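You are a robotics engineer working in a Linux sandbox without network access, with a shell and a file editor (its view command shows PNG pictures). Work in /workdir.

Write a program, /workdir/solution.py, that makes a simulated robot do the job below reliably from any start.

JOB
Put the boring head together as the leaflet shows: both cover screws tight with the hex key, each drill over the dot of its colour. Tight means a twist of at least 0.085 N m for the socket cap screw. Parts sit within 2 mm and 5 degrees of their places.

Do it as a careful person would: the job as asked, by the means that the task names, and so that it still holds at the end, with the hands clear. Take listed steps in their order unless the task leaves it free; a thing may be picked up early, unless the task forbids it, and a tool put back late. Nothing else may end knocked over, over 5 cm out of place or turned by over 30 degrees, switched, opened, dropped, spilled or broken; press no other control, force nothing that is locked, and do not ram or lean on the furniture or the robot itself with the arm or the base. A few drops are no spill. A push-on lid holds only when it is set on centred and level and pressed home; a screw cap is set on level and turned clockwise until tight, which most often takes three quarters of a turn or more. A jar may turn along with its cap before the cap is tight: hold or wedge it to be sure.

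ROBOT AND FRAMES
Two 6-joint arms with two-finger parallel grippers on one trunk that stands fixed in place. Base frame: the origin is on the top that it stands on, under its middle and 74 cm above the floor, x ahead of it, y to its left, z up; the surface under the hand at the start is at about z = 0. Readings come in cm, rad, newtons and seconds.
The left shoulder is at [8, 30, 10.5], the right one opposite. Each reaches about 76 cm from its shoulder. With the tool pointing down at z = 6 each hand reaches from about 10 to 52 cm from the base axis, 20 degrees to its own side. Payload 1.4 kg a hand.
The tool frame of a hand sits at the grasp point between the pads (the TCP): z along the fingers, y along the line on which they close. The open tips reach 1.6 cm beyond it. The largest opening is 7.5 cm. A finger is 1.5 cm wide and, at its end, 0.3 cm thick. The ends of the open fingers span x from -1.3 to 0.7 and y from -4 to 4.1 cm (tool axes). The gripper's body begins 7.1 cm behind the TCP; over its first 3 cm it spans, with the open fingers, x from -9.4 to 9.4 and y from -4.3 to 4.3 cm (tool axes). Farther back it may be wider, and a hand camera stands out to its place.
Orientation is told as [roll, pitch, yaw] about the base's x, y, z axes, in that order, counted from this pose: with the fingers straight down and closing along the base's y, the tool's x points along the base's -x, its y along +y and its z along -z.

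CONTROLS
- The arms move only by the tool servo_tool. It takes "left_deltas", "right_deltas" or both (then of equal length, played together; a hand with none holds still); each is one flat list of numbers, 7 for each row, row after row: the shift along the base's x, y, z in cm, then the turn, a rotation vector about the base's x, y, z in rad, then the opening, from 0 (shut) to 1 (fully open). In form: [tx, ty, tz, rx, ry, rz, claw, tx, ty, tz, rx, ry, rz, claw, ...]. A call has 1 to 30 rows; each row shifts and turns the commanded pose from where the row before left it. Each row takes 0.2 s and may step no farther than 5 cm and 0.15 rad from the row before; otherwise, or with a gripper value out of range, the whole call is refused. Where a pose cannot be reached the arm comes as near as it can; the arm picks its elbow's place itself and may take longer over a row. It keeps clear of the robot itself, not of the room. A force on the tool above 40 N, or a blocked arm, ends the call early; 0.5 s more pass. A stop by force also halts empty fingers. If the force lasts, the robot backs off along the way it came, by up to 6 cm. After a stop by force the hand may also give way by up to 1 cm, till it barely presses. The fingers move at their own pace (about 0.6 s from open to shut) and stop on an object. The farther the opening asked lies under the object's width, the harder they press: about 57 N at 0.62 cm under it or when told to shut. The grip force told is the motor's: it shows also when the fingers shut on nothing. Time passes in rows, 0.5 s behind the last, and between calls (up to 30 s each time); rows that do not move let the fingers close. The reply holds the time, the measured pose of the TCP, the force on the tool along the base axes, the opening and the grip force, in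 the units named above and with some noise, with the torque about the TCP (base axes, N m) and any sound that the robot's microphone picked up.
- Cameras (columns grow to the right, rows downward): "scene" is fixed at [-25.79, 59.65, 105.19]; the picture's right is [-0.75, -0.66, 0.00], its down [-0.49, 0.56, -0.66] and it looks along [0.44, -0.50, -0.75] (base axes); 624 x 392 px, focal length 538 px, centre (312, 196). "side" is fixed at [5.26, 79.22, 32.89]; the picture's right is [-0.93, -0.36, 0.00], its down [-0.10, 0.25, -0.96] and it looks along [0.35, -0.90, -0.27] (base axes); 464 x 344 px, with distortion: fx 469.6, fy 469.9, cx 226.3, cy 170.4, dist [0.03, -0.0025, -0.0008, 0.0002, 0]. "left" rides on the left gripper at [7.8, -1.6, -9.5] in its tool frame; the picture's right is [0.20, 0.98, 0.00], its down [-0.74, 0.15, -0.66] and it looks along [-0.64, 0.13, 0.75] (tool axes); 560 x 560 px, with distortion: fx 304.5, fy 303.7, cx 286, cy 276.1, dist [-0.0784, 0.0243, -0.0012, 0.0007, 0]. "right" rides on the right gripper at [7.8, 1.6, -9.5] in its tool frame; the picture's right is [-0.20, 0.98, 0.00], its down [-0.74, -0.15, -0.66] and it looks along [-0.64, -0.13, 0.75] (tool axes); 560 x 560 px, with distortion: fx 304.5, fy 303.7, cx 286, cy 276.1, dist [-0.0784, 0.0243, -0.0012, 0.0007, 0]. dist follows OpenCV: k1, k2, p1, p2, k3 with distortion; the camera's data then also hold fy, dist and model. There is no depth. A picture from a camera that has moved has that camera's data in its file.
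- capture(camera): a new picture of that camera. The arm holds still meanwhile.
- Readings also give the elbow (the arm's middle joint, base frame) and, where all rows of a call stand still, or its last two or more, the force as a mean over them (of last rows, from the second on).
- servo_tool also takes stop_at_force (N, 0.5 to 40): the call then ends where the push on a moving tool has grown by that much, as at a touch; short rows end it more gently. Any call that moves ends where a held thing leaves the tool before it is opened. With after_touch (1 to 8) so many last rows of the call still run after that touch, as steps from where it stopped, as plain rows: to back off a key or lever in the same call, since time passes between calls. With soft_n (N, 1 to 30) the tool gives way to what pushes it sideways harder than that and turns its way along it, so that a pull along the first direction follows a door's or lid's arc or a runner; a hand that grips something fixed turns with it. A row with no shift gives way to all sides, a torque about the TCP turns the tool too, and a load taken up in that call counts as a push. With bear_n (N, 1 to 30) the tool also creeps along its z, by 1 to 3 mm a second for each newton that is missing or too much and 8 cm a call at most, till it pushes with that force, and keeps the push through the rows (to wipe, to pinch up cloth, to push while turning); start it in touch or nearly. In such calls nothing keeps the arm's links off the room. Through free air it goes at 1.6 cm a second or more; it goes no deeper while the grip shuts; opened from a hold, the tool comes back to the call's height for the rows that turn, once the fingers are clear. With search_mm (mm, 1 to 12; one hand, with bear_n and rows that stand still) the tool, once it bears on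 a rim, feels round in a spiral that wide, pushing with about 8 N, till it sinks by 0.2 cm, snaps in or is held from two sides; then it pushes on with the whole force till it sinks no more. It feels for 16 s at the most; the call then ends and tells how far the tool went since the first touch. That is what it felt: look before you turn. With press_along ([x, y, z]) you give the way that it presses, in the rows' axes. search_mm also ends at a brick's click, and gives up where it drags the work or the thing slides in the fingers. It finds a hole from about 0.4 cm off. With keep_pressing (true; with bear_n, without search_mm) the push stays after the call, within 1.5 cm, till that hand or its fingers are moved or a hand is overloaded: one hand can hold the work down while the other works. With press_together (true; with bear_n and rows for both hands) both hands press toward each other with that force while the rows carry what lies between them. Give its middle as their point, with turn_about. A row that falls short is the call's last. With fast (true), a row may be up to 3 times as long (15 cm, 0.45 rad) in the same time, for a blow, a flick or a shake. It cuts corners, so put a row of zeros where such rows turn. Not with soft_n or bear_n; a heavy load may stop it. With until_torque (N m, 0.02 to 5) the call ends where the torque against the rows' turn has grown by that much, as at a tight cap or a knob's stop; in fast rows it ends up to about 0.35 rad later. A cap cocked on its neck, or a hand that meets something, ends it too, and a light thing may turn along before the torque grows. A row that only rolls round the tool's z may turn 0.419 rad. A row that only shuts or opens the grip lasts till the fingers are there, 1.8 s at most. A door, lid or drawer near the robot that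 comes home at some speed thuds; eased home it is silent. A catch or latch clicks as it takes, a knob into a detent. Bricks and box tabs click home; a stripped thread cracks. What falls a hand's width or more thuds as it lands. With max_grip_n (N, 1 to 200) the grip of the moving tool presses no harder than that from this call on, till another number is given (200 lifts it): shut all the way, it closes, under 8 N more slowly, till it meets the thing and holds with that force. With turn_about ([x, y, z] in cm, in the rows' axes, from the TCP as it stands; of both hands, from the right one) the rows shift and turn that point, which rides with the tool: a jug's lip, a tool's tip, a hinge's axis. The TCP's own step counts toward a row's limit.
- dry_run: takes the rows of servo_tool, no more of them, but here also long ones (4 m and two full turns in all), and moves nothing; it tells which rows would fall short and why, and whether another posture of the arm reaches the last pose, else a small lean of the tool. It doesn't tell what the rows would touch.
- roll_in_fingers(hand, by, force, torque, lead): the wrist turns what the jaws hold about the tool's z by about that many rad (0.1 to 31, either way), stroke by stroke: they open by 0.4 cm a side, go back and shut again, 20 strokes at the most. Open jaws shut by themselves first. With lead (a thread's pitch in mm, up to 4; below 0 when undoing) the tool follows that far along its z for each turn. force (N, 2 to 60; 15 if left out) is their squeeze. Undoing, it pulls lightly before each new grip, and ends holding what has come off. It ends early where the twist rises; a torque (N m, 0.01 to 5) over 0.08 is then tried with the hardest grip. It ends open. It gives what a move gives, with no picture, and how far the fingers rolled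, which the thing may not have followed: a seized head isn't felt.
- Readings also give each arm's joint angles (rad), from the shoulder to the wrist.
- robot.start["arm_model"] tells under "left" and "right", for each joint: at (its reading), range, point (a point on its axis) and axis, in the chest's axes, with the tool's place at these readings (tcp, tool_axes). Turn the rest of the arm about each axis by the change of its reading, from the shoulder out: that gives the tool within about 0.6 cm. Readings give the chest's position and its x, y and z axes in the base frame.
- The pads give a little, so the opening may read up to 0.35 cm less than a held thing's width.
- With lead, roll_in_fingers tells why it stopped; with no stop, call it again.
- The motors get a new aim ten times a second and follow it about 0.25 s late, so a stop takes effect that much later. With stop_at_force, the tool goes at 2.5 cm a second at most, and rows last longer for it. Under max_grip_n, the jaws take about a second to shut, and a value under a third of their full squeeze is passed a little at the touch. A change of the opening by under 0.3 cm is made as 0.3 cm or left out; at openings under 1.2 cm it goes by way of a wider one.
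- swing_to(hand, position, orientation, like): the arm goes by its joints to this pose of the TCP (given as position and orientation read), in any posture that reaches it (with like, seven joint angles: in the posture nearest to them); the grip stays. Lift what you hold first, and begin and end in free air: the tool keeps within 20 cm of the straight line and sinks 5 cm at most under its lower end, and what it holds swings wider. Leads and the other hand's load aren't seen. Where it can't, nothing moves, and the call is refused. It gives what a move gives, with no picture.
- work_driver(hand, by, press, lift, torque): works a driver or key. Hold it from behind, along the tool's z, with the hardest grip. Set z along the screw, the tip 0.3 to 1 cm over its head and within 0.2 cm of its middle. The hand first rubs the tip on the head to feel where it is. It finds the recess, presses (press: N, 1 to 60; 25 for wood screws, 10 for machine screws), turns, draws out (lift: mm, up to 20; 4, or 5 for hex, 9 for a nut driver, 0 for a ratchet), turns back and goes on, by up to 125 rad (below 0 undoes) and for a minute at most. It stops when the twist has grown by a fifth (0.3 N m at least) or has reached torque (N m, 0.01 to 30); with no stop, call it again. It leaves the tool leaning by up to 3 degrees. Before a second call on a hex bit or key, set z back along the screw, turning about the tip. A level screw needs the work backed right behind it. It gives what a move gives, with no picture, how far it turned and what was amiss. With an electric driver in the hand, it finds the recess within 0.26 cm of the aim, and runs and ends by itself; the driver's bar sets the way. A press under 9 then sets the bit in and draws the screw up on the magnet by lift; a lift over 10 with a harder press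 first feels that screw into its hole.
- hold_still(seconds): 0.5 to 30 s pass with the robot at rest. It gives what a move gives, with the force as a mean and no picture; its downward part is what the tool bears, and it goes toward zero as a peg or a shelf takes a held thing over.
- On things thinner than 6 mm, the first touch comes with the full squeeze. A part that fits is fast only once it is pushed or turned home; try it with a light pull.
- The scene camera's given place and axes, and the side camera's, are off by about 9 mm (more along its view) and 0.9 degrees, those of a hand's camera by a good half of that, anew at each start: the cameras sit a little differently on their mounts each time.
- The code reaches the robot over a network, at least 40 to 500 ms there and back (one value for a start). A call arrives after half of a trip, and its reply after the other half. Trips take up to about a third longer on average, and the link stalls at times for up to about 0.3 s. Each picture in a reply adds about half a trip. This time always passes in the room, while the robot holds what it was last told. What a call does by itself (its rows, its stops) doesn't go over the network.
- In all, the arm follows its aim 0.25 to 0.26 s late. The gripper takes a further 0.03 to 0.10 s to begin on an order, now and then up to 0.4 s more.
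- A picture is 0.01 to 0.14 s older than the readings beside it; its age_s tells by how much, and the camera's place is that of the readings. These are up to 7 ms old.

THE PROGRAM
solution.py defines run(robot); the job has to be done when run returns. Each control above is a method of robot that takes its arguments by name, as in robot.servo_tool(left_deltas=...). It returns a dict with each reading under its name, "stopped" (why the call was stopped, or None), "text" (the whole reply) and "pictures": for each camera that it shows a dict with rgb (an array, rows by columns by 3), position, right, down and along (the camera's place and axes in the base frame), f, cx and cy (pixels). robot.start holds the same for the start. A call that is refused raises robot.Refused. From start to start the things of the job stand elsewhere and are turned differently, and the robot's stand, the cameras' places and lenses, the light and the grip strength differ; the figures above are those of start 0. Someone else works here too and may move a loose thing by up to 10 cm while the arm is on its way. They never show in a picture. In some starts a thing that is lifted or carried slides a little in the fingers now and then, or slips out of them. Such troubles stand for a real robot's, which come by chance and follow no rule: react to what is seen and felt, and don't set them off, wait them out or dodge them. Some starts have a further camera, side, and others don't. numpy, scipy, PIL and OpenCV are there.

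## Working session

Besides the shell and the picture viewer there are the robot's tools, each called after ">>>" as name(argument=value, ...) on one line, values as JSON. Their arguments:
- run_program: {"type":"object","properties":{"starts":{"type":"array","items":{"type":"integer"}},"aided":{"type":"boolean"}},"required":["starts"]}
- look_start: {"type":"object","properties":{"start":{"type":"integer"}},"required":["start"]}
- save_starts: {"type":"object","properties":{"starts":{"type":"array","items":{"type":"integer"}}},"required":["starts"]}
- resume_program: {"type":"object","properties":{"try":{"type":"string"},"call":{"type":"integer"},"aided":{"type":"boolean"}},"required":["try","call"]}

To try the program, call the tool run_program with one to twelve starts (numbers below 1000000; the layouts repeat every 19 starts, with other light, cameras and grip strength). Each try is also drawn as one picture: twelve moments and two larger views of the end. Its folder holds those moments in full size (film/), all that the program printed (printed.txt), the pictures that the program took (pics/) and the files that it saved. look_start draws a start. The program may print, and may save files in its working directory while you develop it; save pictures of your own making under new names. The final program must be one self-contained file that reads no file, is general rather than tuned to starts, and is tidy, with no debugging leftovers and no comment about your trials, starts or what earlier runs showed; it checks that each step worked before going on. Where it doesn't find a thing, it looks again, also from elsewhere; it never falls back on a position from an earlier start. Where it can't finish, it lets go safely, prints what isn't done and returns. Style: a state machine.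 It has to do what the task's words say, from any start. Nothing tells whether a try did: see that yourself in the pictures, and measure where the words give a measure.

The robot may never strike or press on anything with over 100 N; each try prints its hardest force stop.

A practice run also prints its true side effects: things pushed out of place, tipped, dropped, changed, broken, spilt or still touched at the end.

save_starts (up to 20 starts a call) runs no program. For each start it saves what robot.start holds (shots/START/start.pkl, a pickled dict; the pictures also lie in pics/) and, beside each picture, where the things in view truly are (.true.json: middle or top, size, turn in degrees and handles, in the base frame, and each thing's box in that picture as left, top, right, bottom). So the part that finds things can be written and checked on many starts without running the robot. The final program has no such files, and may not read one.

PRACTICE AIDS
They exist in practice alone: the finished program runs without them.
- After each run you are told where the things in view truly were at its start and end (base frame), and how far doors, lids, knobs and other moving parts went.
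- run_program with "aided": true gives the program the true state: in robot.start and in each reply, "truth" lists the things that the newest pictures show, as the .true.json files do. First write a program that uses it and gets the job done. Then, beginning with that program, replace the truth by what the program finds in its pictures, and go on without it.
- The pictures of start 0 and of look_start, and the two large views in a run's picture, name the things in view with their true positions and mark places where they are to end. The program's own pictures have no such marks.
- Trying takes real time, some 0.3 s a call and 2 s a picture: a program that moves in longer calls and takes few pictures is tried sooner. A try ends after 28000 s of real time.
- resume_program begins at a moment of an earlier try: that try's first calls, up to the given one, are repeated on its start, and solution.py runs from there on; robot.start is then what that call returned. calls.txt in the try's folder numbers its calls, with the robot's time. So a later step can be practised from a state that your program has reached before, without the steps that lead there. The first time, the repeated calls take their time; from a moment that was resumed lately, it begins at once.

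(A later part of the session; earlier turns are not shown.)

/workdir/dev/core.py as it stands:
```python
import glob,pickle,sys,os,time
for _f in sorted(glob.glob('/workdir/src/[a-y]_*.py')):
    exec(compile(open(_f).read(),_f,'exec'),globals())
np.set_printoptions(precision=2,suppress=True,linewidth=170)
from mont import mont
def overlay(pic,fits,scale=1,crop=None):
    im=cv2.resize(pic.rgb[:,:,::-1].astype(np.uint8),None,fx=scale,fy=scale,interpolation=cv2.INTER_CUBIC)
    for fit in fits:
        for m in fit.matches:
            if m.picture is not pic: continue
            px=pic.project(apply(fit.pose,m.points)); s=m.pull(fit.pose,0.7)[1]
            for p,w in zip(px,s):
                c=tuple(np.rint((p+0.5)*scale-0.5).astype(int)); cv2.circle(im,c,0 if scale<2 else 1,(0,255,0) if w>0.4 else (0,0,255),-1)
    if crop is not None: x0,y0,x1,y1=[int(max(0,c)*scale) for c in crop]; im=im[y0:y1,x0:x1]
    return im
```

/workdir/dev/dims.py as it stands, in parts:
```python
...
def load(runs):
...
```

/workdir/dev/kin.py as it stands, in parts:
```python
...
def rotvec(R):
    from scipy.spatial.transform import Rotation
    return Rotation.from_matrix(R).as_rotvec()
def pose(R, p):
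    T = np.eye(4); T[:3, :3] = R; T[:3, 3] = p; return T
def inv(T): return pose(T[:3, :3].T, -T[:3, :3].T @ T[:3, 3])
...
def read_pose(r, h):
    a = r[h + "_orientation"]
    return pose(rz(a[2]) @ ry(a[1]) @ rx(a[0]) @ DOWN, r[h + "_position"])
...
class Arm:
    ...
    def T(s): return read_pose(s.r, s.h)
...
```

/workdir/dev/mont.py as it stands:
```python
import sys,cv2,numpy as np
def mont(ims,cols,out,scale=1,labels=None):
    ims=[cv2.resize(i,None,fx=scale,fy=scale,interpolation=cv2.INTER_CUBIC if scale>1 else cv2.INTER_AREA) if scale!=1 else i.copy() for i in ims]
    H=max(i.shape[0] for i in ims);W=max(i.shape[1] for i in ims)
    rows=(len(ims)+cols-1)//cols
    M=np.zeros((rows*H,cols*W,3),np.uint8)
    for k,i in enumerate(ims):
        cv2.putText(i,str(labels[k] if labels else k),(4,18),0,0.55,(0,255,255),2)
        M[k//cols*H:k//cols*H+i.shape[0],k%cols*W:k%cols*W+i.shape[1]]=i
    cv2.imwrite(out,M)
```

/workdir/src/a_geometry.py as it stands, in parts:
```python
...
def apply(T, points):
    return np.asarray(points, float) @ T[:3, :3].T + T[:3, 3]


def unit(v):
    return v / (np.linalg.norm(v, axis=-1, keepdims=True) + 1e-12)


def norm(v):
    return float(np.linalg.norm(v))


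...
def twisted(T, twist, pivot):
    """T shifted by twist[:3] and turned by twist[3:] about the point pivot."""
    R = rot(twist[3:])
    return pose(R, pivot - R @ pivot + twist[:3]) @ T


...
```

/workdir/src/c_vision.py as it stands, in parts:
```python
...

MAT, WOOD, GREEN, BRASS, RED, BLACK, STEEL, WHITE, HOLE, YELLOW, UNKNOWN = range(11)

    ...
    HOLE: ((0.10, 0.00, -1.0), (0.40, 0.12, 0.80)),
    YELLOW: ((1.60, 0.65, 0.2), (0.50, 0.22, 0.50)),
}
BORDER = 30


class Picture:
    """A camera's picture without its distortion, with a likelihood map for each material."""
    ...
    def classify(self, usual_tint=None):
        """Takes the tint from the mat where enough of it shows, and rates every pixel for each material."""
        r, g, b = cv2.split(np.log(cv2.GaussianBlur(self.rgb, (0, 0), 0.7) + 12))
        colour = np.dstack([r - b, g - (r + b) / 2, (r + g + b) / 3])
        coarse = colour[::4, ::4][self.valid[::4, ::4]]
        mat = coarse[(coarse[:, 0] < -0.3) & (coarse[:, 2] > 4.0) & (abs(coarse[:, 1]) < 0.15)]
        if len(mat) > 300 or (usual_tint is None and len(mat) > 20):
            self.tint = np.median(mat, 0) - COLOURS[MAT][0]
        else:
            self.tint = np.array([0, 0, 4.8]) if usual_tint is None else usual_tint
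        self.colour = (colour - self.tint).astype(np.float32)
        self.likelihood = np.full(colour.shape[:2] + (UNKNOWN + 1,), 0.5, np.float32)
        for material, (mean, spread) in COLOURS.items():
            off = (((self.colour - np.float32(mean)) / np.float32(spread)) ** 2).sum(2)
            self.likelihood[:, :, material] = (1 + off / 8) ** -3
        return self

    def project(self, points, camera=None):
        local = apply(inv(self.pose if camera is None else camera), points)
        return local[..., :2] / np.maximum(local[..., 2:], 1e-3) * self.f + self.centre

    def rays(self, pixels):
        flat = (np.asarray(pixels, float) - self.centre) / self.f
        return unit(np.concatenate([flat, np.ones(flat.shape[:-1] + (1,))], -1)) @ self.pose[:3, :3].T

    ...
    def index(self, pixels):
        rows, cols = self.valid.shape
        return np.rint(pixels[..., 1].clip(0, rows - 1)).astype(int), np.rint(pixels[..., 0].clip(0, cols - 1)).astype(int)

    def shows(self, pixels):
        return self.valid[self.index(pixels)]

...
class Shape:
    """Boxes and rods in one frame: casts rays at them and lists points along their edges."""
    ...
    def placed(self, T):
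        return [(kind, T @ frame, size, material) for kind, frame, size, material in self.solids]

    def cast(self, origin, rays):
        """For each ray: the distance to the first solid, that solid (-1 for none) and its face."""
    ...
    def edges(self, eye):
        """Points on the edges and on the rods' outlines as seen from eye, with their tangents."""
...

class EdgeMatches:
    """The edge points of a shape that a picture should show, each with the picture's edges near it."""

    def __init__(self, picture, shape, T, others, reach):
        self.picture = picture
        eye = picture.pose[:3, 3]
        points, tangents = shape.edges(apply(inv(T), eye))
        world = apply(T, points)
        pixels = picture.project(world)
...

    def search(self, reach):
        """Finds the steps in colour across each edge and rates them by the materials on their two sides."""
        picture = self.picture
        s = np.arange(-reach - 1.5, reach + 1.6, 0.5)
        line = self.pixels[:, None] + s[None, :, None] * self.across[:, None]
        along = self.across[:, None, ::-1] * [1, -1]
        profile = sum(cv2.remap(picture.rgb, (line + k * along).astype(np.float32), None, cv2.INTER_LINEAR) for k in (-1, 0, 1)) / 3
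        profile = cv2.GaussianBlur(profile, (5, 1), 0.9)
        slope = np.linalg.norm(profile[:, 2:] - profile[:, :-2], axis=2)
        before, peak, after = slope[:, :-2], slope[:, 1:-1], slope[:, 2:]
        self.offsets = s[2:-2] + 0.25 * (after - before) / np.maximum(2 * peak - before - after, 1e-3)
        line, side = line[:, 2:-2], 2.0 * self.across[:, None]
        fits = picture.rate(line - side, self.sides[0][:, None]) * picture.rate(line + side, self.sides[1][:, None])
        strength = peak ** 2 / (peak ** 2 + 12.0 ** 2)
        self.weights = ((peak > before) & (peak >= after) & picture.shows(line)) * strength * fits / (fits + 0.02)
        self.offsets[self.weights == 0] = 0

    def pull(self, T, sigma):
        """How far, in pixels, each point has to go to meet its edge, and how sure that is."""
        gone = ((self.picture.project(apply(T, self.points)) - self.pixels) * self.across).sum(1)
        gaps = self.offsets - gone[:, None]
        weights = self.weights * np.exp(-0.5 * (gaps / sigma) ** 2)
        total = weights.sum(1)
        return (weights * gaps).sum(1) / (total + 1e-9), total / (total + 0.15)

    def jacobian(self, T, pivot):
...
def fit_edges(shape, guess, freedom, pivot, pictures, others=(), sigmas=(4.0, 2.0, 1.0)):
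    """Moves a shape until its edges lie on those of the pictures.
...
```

View /workdir/v/a.png

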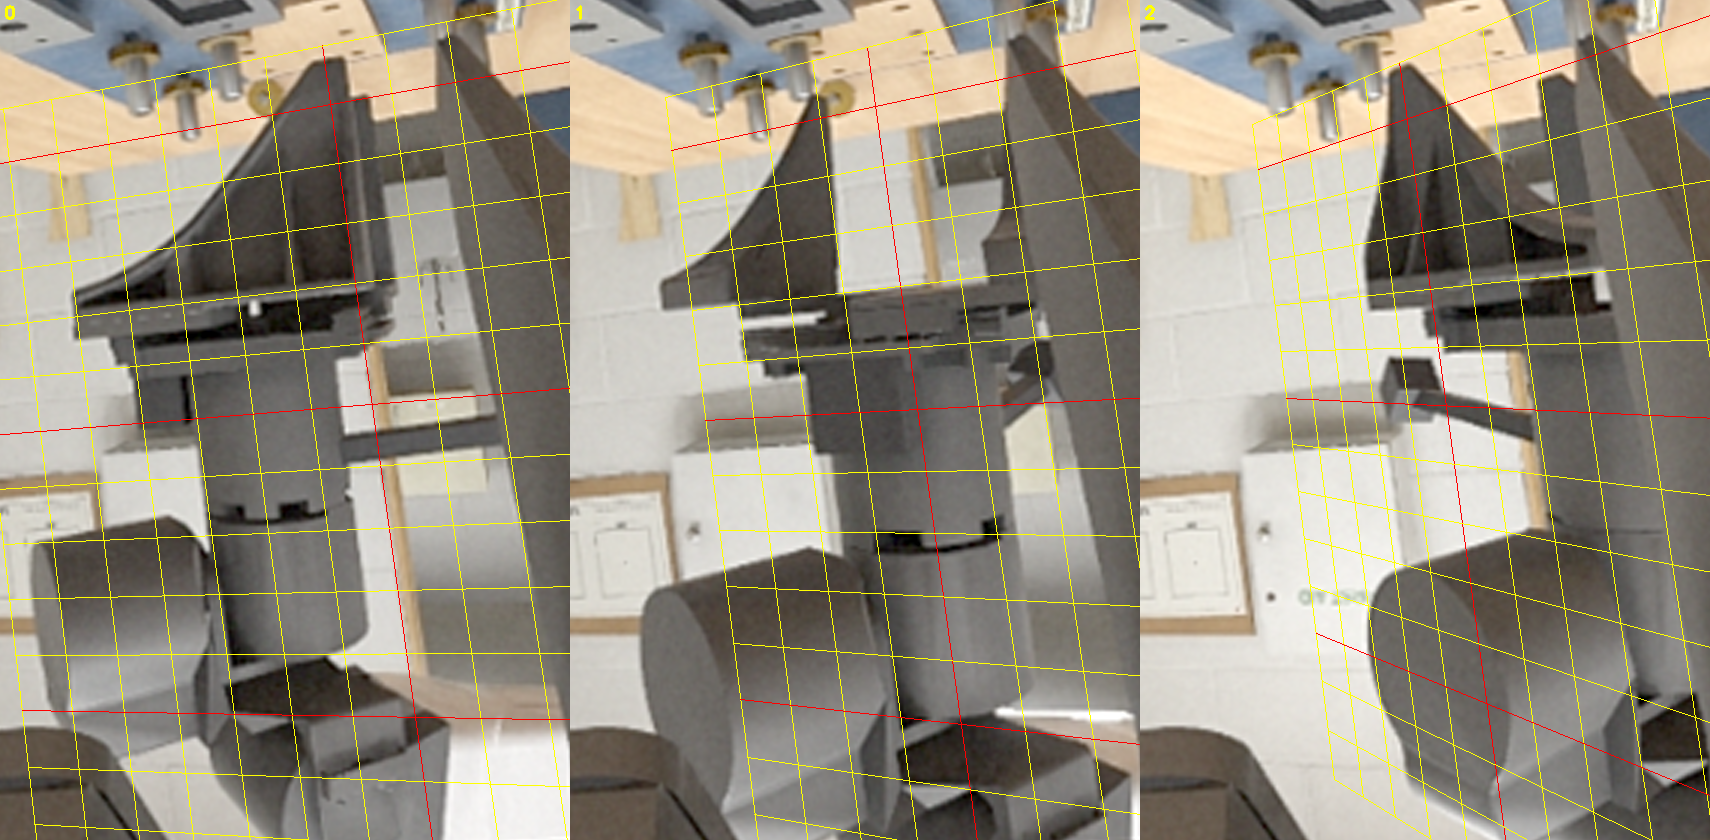

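View /workdir/v/b.png

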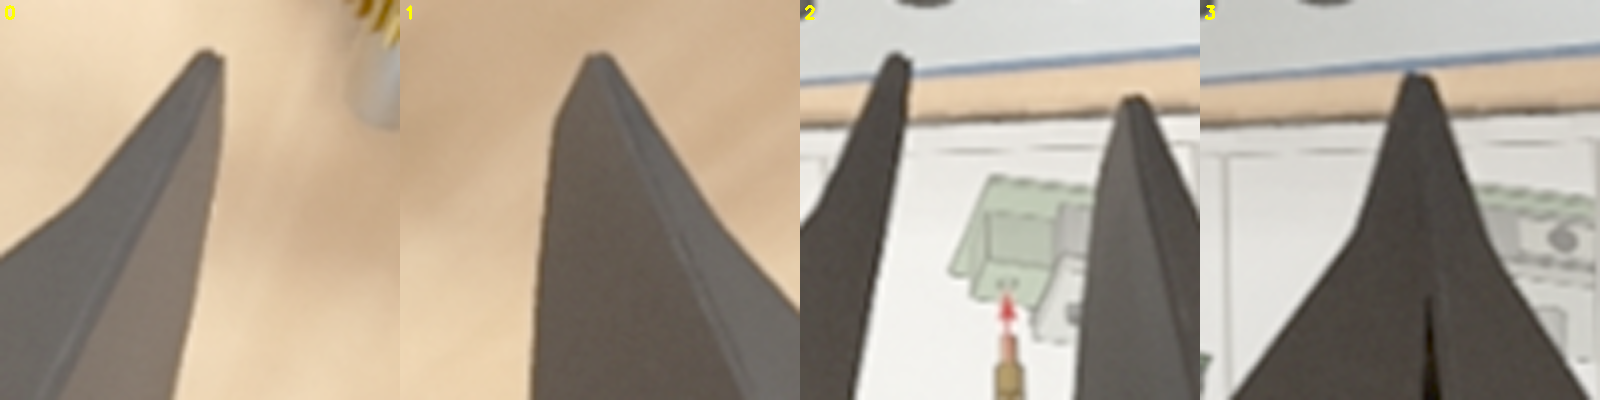

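```bash
cd /workdir/dev; python3 - <<'EOF'
s=open('../src/c_vision.py').read()
i=s.index('class EdgeMatches:'); j=s.index('    def search(self, reach):')
s=s[:i].rstrip()+'''

    def visible_edges(self, picture, T, others):
        """The edge points that stand out clearly in a picture, their normals there and the materials on their two sides."""
        eye = picture.pose[:3, 3]
        points, tangents = self.edges(apply(inv(T), eye))
        world = apply(T, points)
        pixels = picture.project(world)
        along = picture.project(world + 0.01 * tangents @ T[:3, :3].T) - pixels
        keep = np.flatnonzero(picture.shows(pixels) & (np.linalg.norm(along, axis=1) > 0.02))
        scene = Shape(self.placed(T) + list(others))
        depth = np.linalg.norm(world - eye, axis=1)
        keep = keep[scene.cast(eye, unit(world[keep] - eye))[0] > depth[keep] - 0.04]
        across = unit(along[keep]) @ QUARTER_TURN
        probes = pixels[keep] + np.array([-2.2, -0.4, 0.4, 2.2])[:, None, None] * across
        distance, solid, face = (a.reshape(4, -1) for a in scene.cast(eye, picture.rays(probes.reshape(-1, 2))))
        material = scene.materials[solid]
        look = material * 3 + face
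        step = abs(distance[1] - distance[2]) > 0.05 * depth[keep]
        clear = ((look[1] != look[2]) | step) & (look[0] == look[1]) & (look[2] == look[3])
        clear &= (material[1] != UNKNOWN) | (material[2] != UNKNOWN)
        clear &= picture.shows(probes[0]) & picture.shows(probes[3])
        self.last_rows = self.last_rows[keep[clear]]
        return points[keep[clear]], across[clear], material[1:3, clear]


class FingerOutline:
    """The edges of the two fingers that the hand's own camera sees against the background, in the tool frame."""

    def __init__(self, width, corners=None):
        corners = np.array(FINGER_OUTLINE if corners is None else corners)
        steps = np.concatenate([k + (np.arange(n) + 0.5) / n for k, n in enumerate(FINGER_OUTLINE_POINTS)])
        k = steps.astype(int)
        tangents = corners[k + 1] - corners[k]
        points = corners[k] + tangents * (steps - k)[:, None] + (0, width / 2, 0)
        self.points = np.vstack([points, points * (1, -1, 1)])
        self.tangents = np.vstack([tangents, tangents * (-1, 1, -1)])

    def visible_edges(self, picture, T, others):
        world = apply(T, self.points)
        along = picture.project(world + 0.01 * self.tangents @ T[:3, :3].T) - picture.project(world)
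        self.last_rows = None
        return self.points, unit(along) @ QUARTER_TURN, np.array([[BACKGROUND], [FINGER]]).repeat(len(world), 1)


class EdgeMatches:
    """The edge points of a shape that a picture should show, each with the picture's edges near it."""

    def __init__(self, picture, shape, T, others, reach):
        self.picture = picture
        self.points, self.across, self.sides = shape.visible_edges(picture, T, others)
        self.rows = shape.last_rows
        self.pixels = picture.project(apply(T, self.points))
        if len(self.points):
            self.search(reach)

'''+s[j:]
s=s.replace("HOLE, YELLOW, UNKNOWN = range(11)","HOLE, YELLOW, FINGER, BACKGROUND, UNKNOWN = range(13)")
s=s.replace("""(0.50, 0.22, 0.50)),
}""","""(0.50, 0.22, 0.50)),
    FINGER: ((0.08, 0.00, -0.8), (0.16, 0.06, 0.42)),
}
QUARTER_TURN = np.array([[0.0, 1.0], [-1.0, 0.0]])
FINGER_OUTLINE = ((-4, 0, -2), (-2, 0, -0.3), (-0.3, 0, 1.6), (0.6, 0, 1.6), (0.6, 0.2, 1.6), (0.75, 0.75, -0.8), (1.0, 2.0, -3.5))
FINGER_OUTLINE_POINTS = (20, 20, 10, 4, 30, 30)""")
s=s.replace("""(1 + off / 8) ** -3
""","""(1 + off / 8) ** -3
        self.likelihood[:, :, BACKGROUND] = (1 - self.likelihood[:, :, FINGER]) ** 4
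""")
open('../src/c_vision.py','w').write(s)
EOF
cat > fing.py <<'EOF'
from core import *
import kin
G=[]
def mk(d,r,h):
    p=Picture(d).classify(); p.M=inv(kin.read_pose(r,h))@p.told_pose; p.pose=p.M; p.w=r[h+'_gripper_width']; return p
for i in range(19):
    s=pickle.load(open(f'../shots/{i}/start.pkl','rb'))
    for h in ('left','right'):
        ps=[mk(s['pictures'][h],s,h)]
        if i in (10,13,15):
            for e in pickle.load(open(f'../runs/006_start{i}/log.pkl','rb')):
                if e['kind']=='pic' and e['cam']==h==e['h'] and 2<e['r'][h+'_gripper_width']<7 and (e['r'][h+'_gripper_width']>4): ps.append(mk(e['pic'],e['r'],h))
        for p in ps: p.pose=ps[0].M; p.h=h
        G.append(ps)
print([(g[0].h,g[0].M[:3,3]) for g in G[:6]])
C=np.array(FINGER_OUTLINE,float); F=np.diag([.4,.4,.4,.007,.007,.007])
Ts=[np.eye(4) for g in G]
def refit(wide):
    sup=[]
    for k,g in enumerate(G):
        f=fit_edges(FingerOutline(g[0].w,C),Ts[k] if not wide else np.eye(4),F,g[0].M[:3,3],g[:1],sigmas=(16,8,4,2,1) if wide else (2,1)); Ts[k]=f.pose; g[0].fit=f; sup.append(f.support)
    return np.array(sup)
print(refit(True))
for it in range(24):
    n=C.size; H=np.eye(n)/0.3**2; gr=-(C-np.array(FINGER_OUTLINE)).ravel()/0.3**2
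    for a in (2*3+1,3*3+1,3*3+2,4*3+2): H[a,a]+=1e6
    back=[]
    for k,g in enumerate(G):
        piv=g[0].M[:3,3]; x=np.r_[apply(Ts[k],piv)-piv,rotvec(Ts[k][:3,:3])]
        A=np.linalg.inv(F@F); b=-A@x; B=np.zeros((6,n))
        for p in g:
            m=EdgeMatches(p,FingerOutline(p.w,C),Ts[k],[],12); gaps,w=m.pull(Ts[k],max(1.2,5-it*0.4)); J=m.jacobian(Ts[k],piv+x[:3])
            Jd=np.array([((FingerOutline(p.w,C+1e-3*e.reshape(-1,3)).points-m.points)*J[:,:3]).sum(1)/1e-3 for e in np.eye(n)]).T
            A+=J.T@(J*w[:,None]); b+=J.T@(gaps*w); B+=J.T@(Jd*w[:,None]); H+=Jd.T@(Jd*w[:,None]); gr+=Jd.T@(gaps*w)
        Ai=np.linalg.inv(A); H-=B.T@Ai@B; gr-=B.T@Ai@b; back.append((Ai,b,B,piv+x[:3]))
    d=np.linalg.solve(H,gr); C=C+d.reshape(-1,3)
    for k,(Ai,b,B,piv) in enumerate(back): Ts[k]=twisted(Ts[k],Ai@(b-B@d),piv)
    if it==10: refit(True)
print(C.round(2).tolist()); print(refit(True))
X=np.array([np.r_[apply(T,g[0].M[:3,3])-g[0].M[:3,3],np.degrees(rotvec(T[:3,:3]))] for T,g in zip(Ts,G)]); print(X.mean(0),X.std(0),X[::2].mean(0),X[1::2].mean(0))
print(np.sqrt(np.diag(G[0][0].fit.covariance)))
mont([overlay(g[0],[g[0].fit],2,(150,220,500,400)) for g in G[:8]],2,'../v/a.png')
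EOF
python3 fing.py
```

```text
[('left', array([ 7.74, -1.71, -9.55])), ('right', array([ 7.79,  1.63, -9.32])), ('left', array([ 7.8 , -1.74, -9.56])), ('right', array([ 7.81,  1.6 , -9.31])), ('left', array([ 7.69, -1.63, -9.53])), ('right', array([ 7.82,  1.61, -9.34]))]
[0.45 0.44 0.52 0.45 0.49 0.5  0.53 0.44 0.49 0.47 0.39 0.43 0.49 0.47 0.36 0.45 0.47 0.45 0.47 0.46 0.46 0.41 0.48 0.5  0.45 0.52 0.51 0.47 0.53 0.43 0.48 0.49 0.45
 0.47 0.5  0.51 0.47 0.49]
[[-3.7, 0.13, -1.96], [-1.75, 0.0, 0.2], [-0.48, -0.0, 1.58], [0.53, 0.01, 1.6], [0.61, 0.26, 1.6], [0.61, 0.75, -1.13], [0.61, 1.6, -3.18]]
[0.84 0.86 0.86 0.82 0.82 0.84 0.86 0.86 0.86 0.84 0.86 0.86 0.85 0.83 0.84 0.85 0.83 0.84 0.84 0.86 0.81 0.86 0.86 0.85 0.84 0.85 0.85 0.86 0.86 0.83 0.85 0.86 0.83
 0.84 0.86 0.85 0.84 0.85]
[-0.01 -0.   -0.08  0.04 -0.02 -0.03] [0.36 0.28 0.36 0.21 0.28 0.24] [-0.01  0.01 -0.15 -0.01  0.04  0.  ] [-0.   -0.01 -0.01  0.08 -0.07 -0.06]
[0.04 0.07 0.04 0.   0.   0.  ]
```

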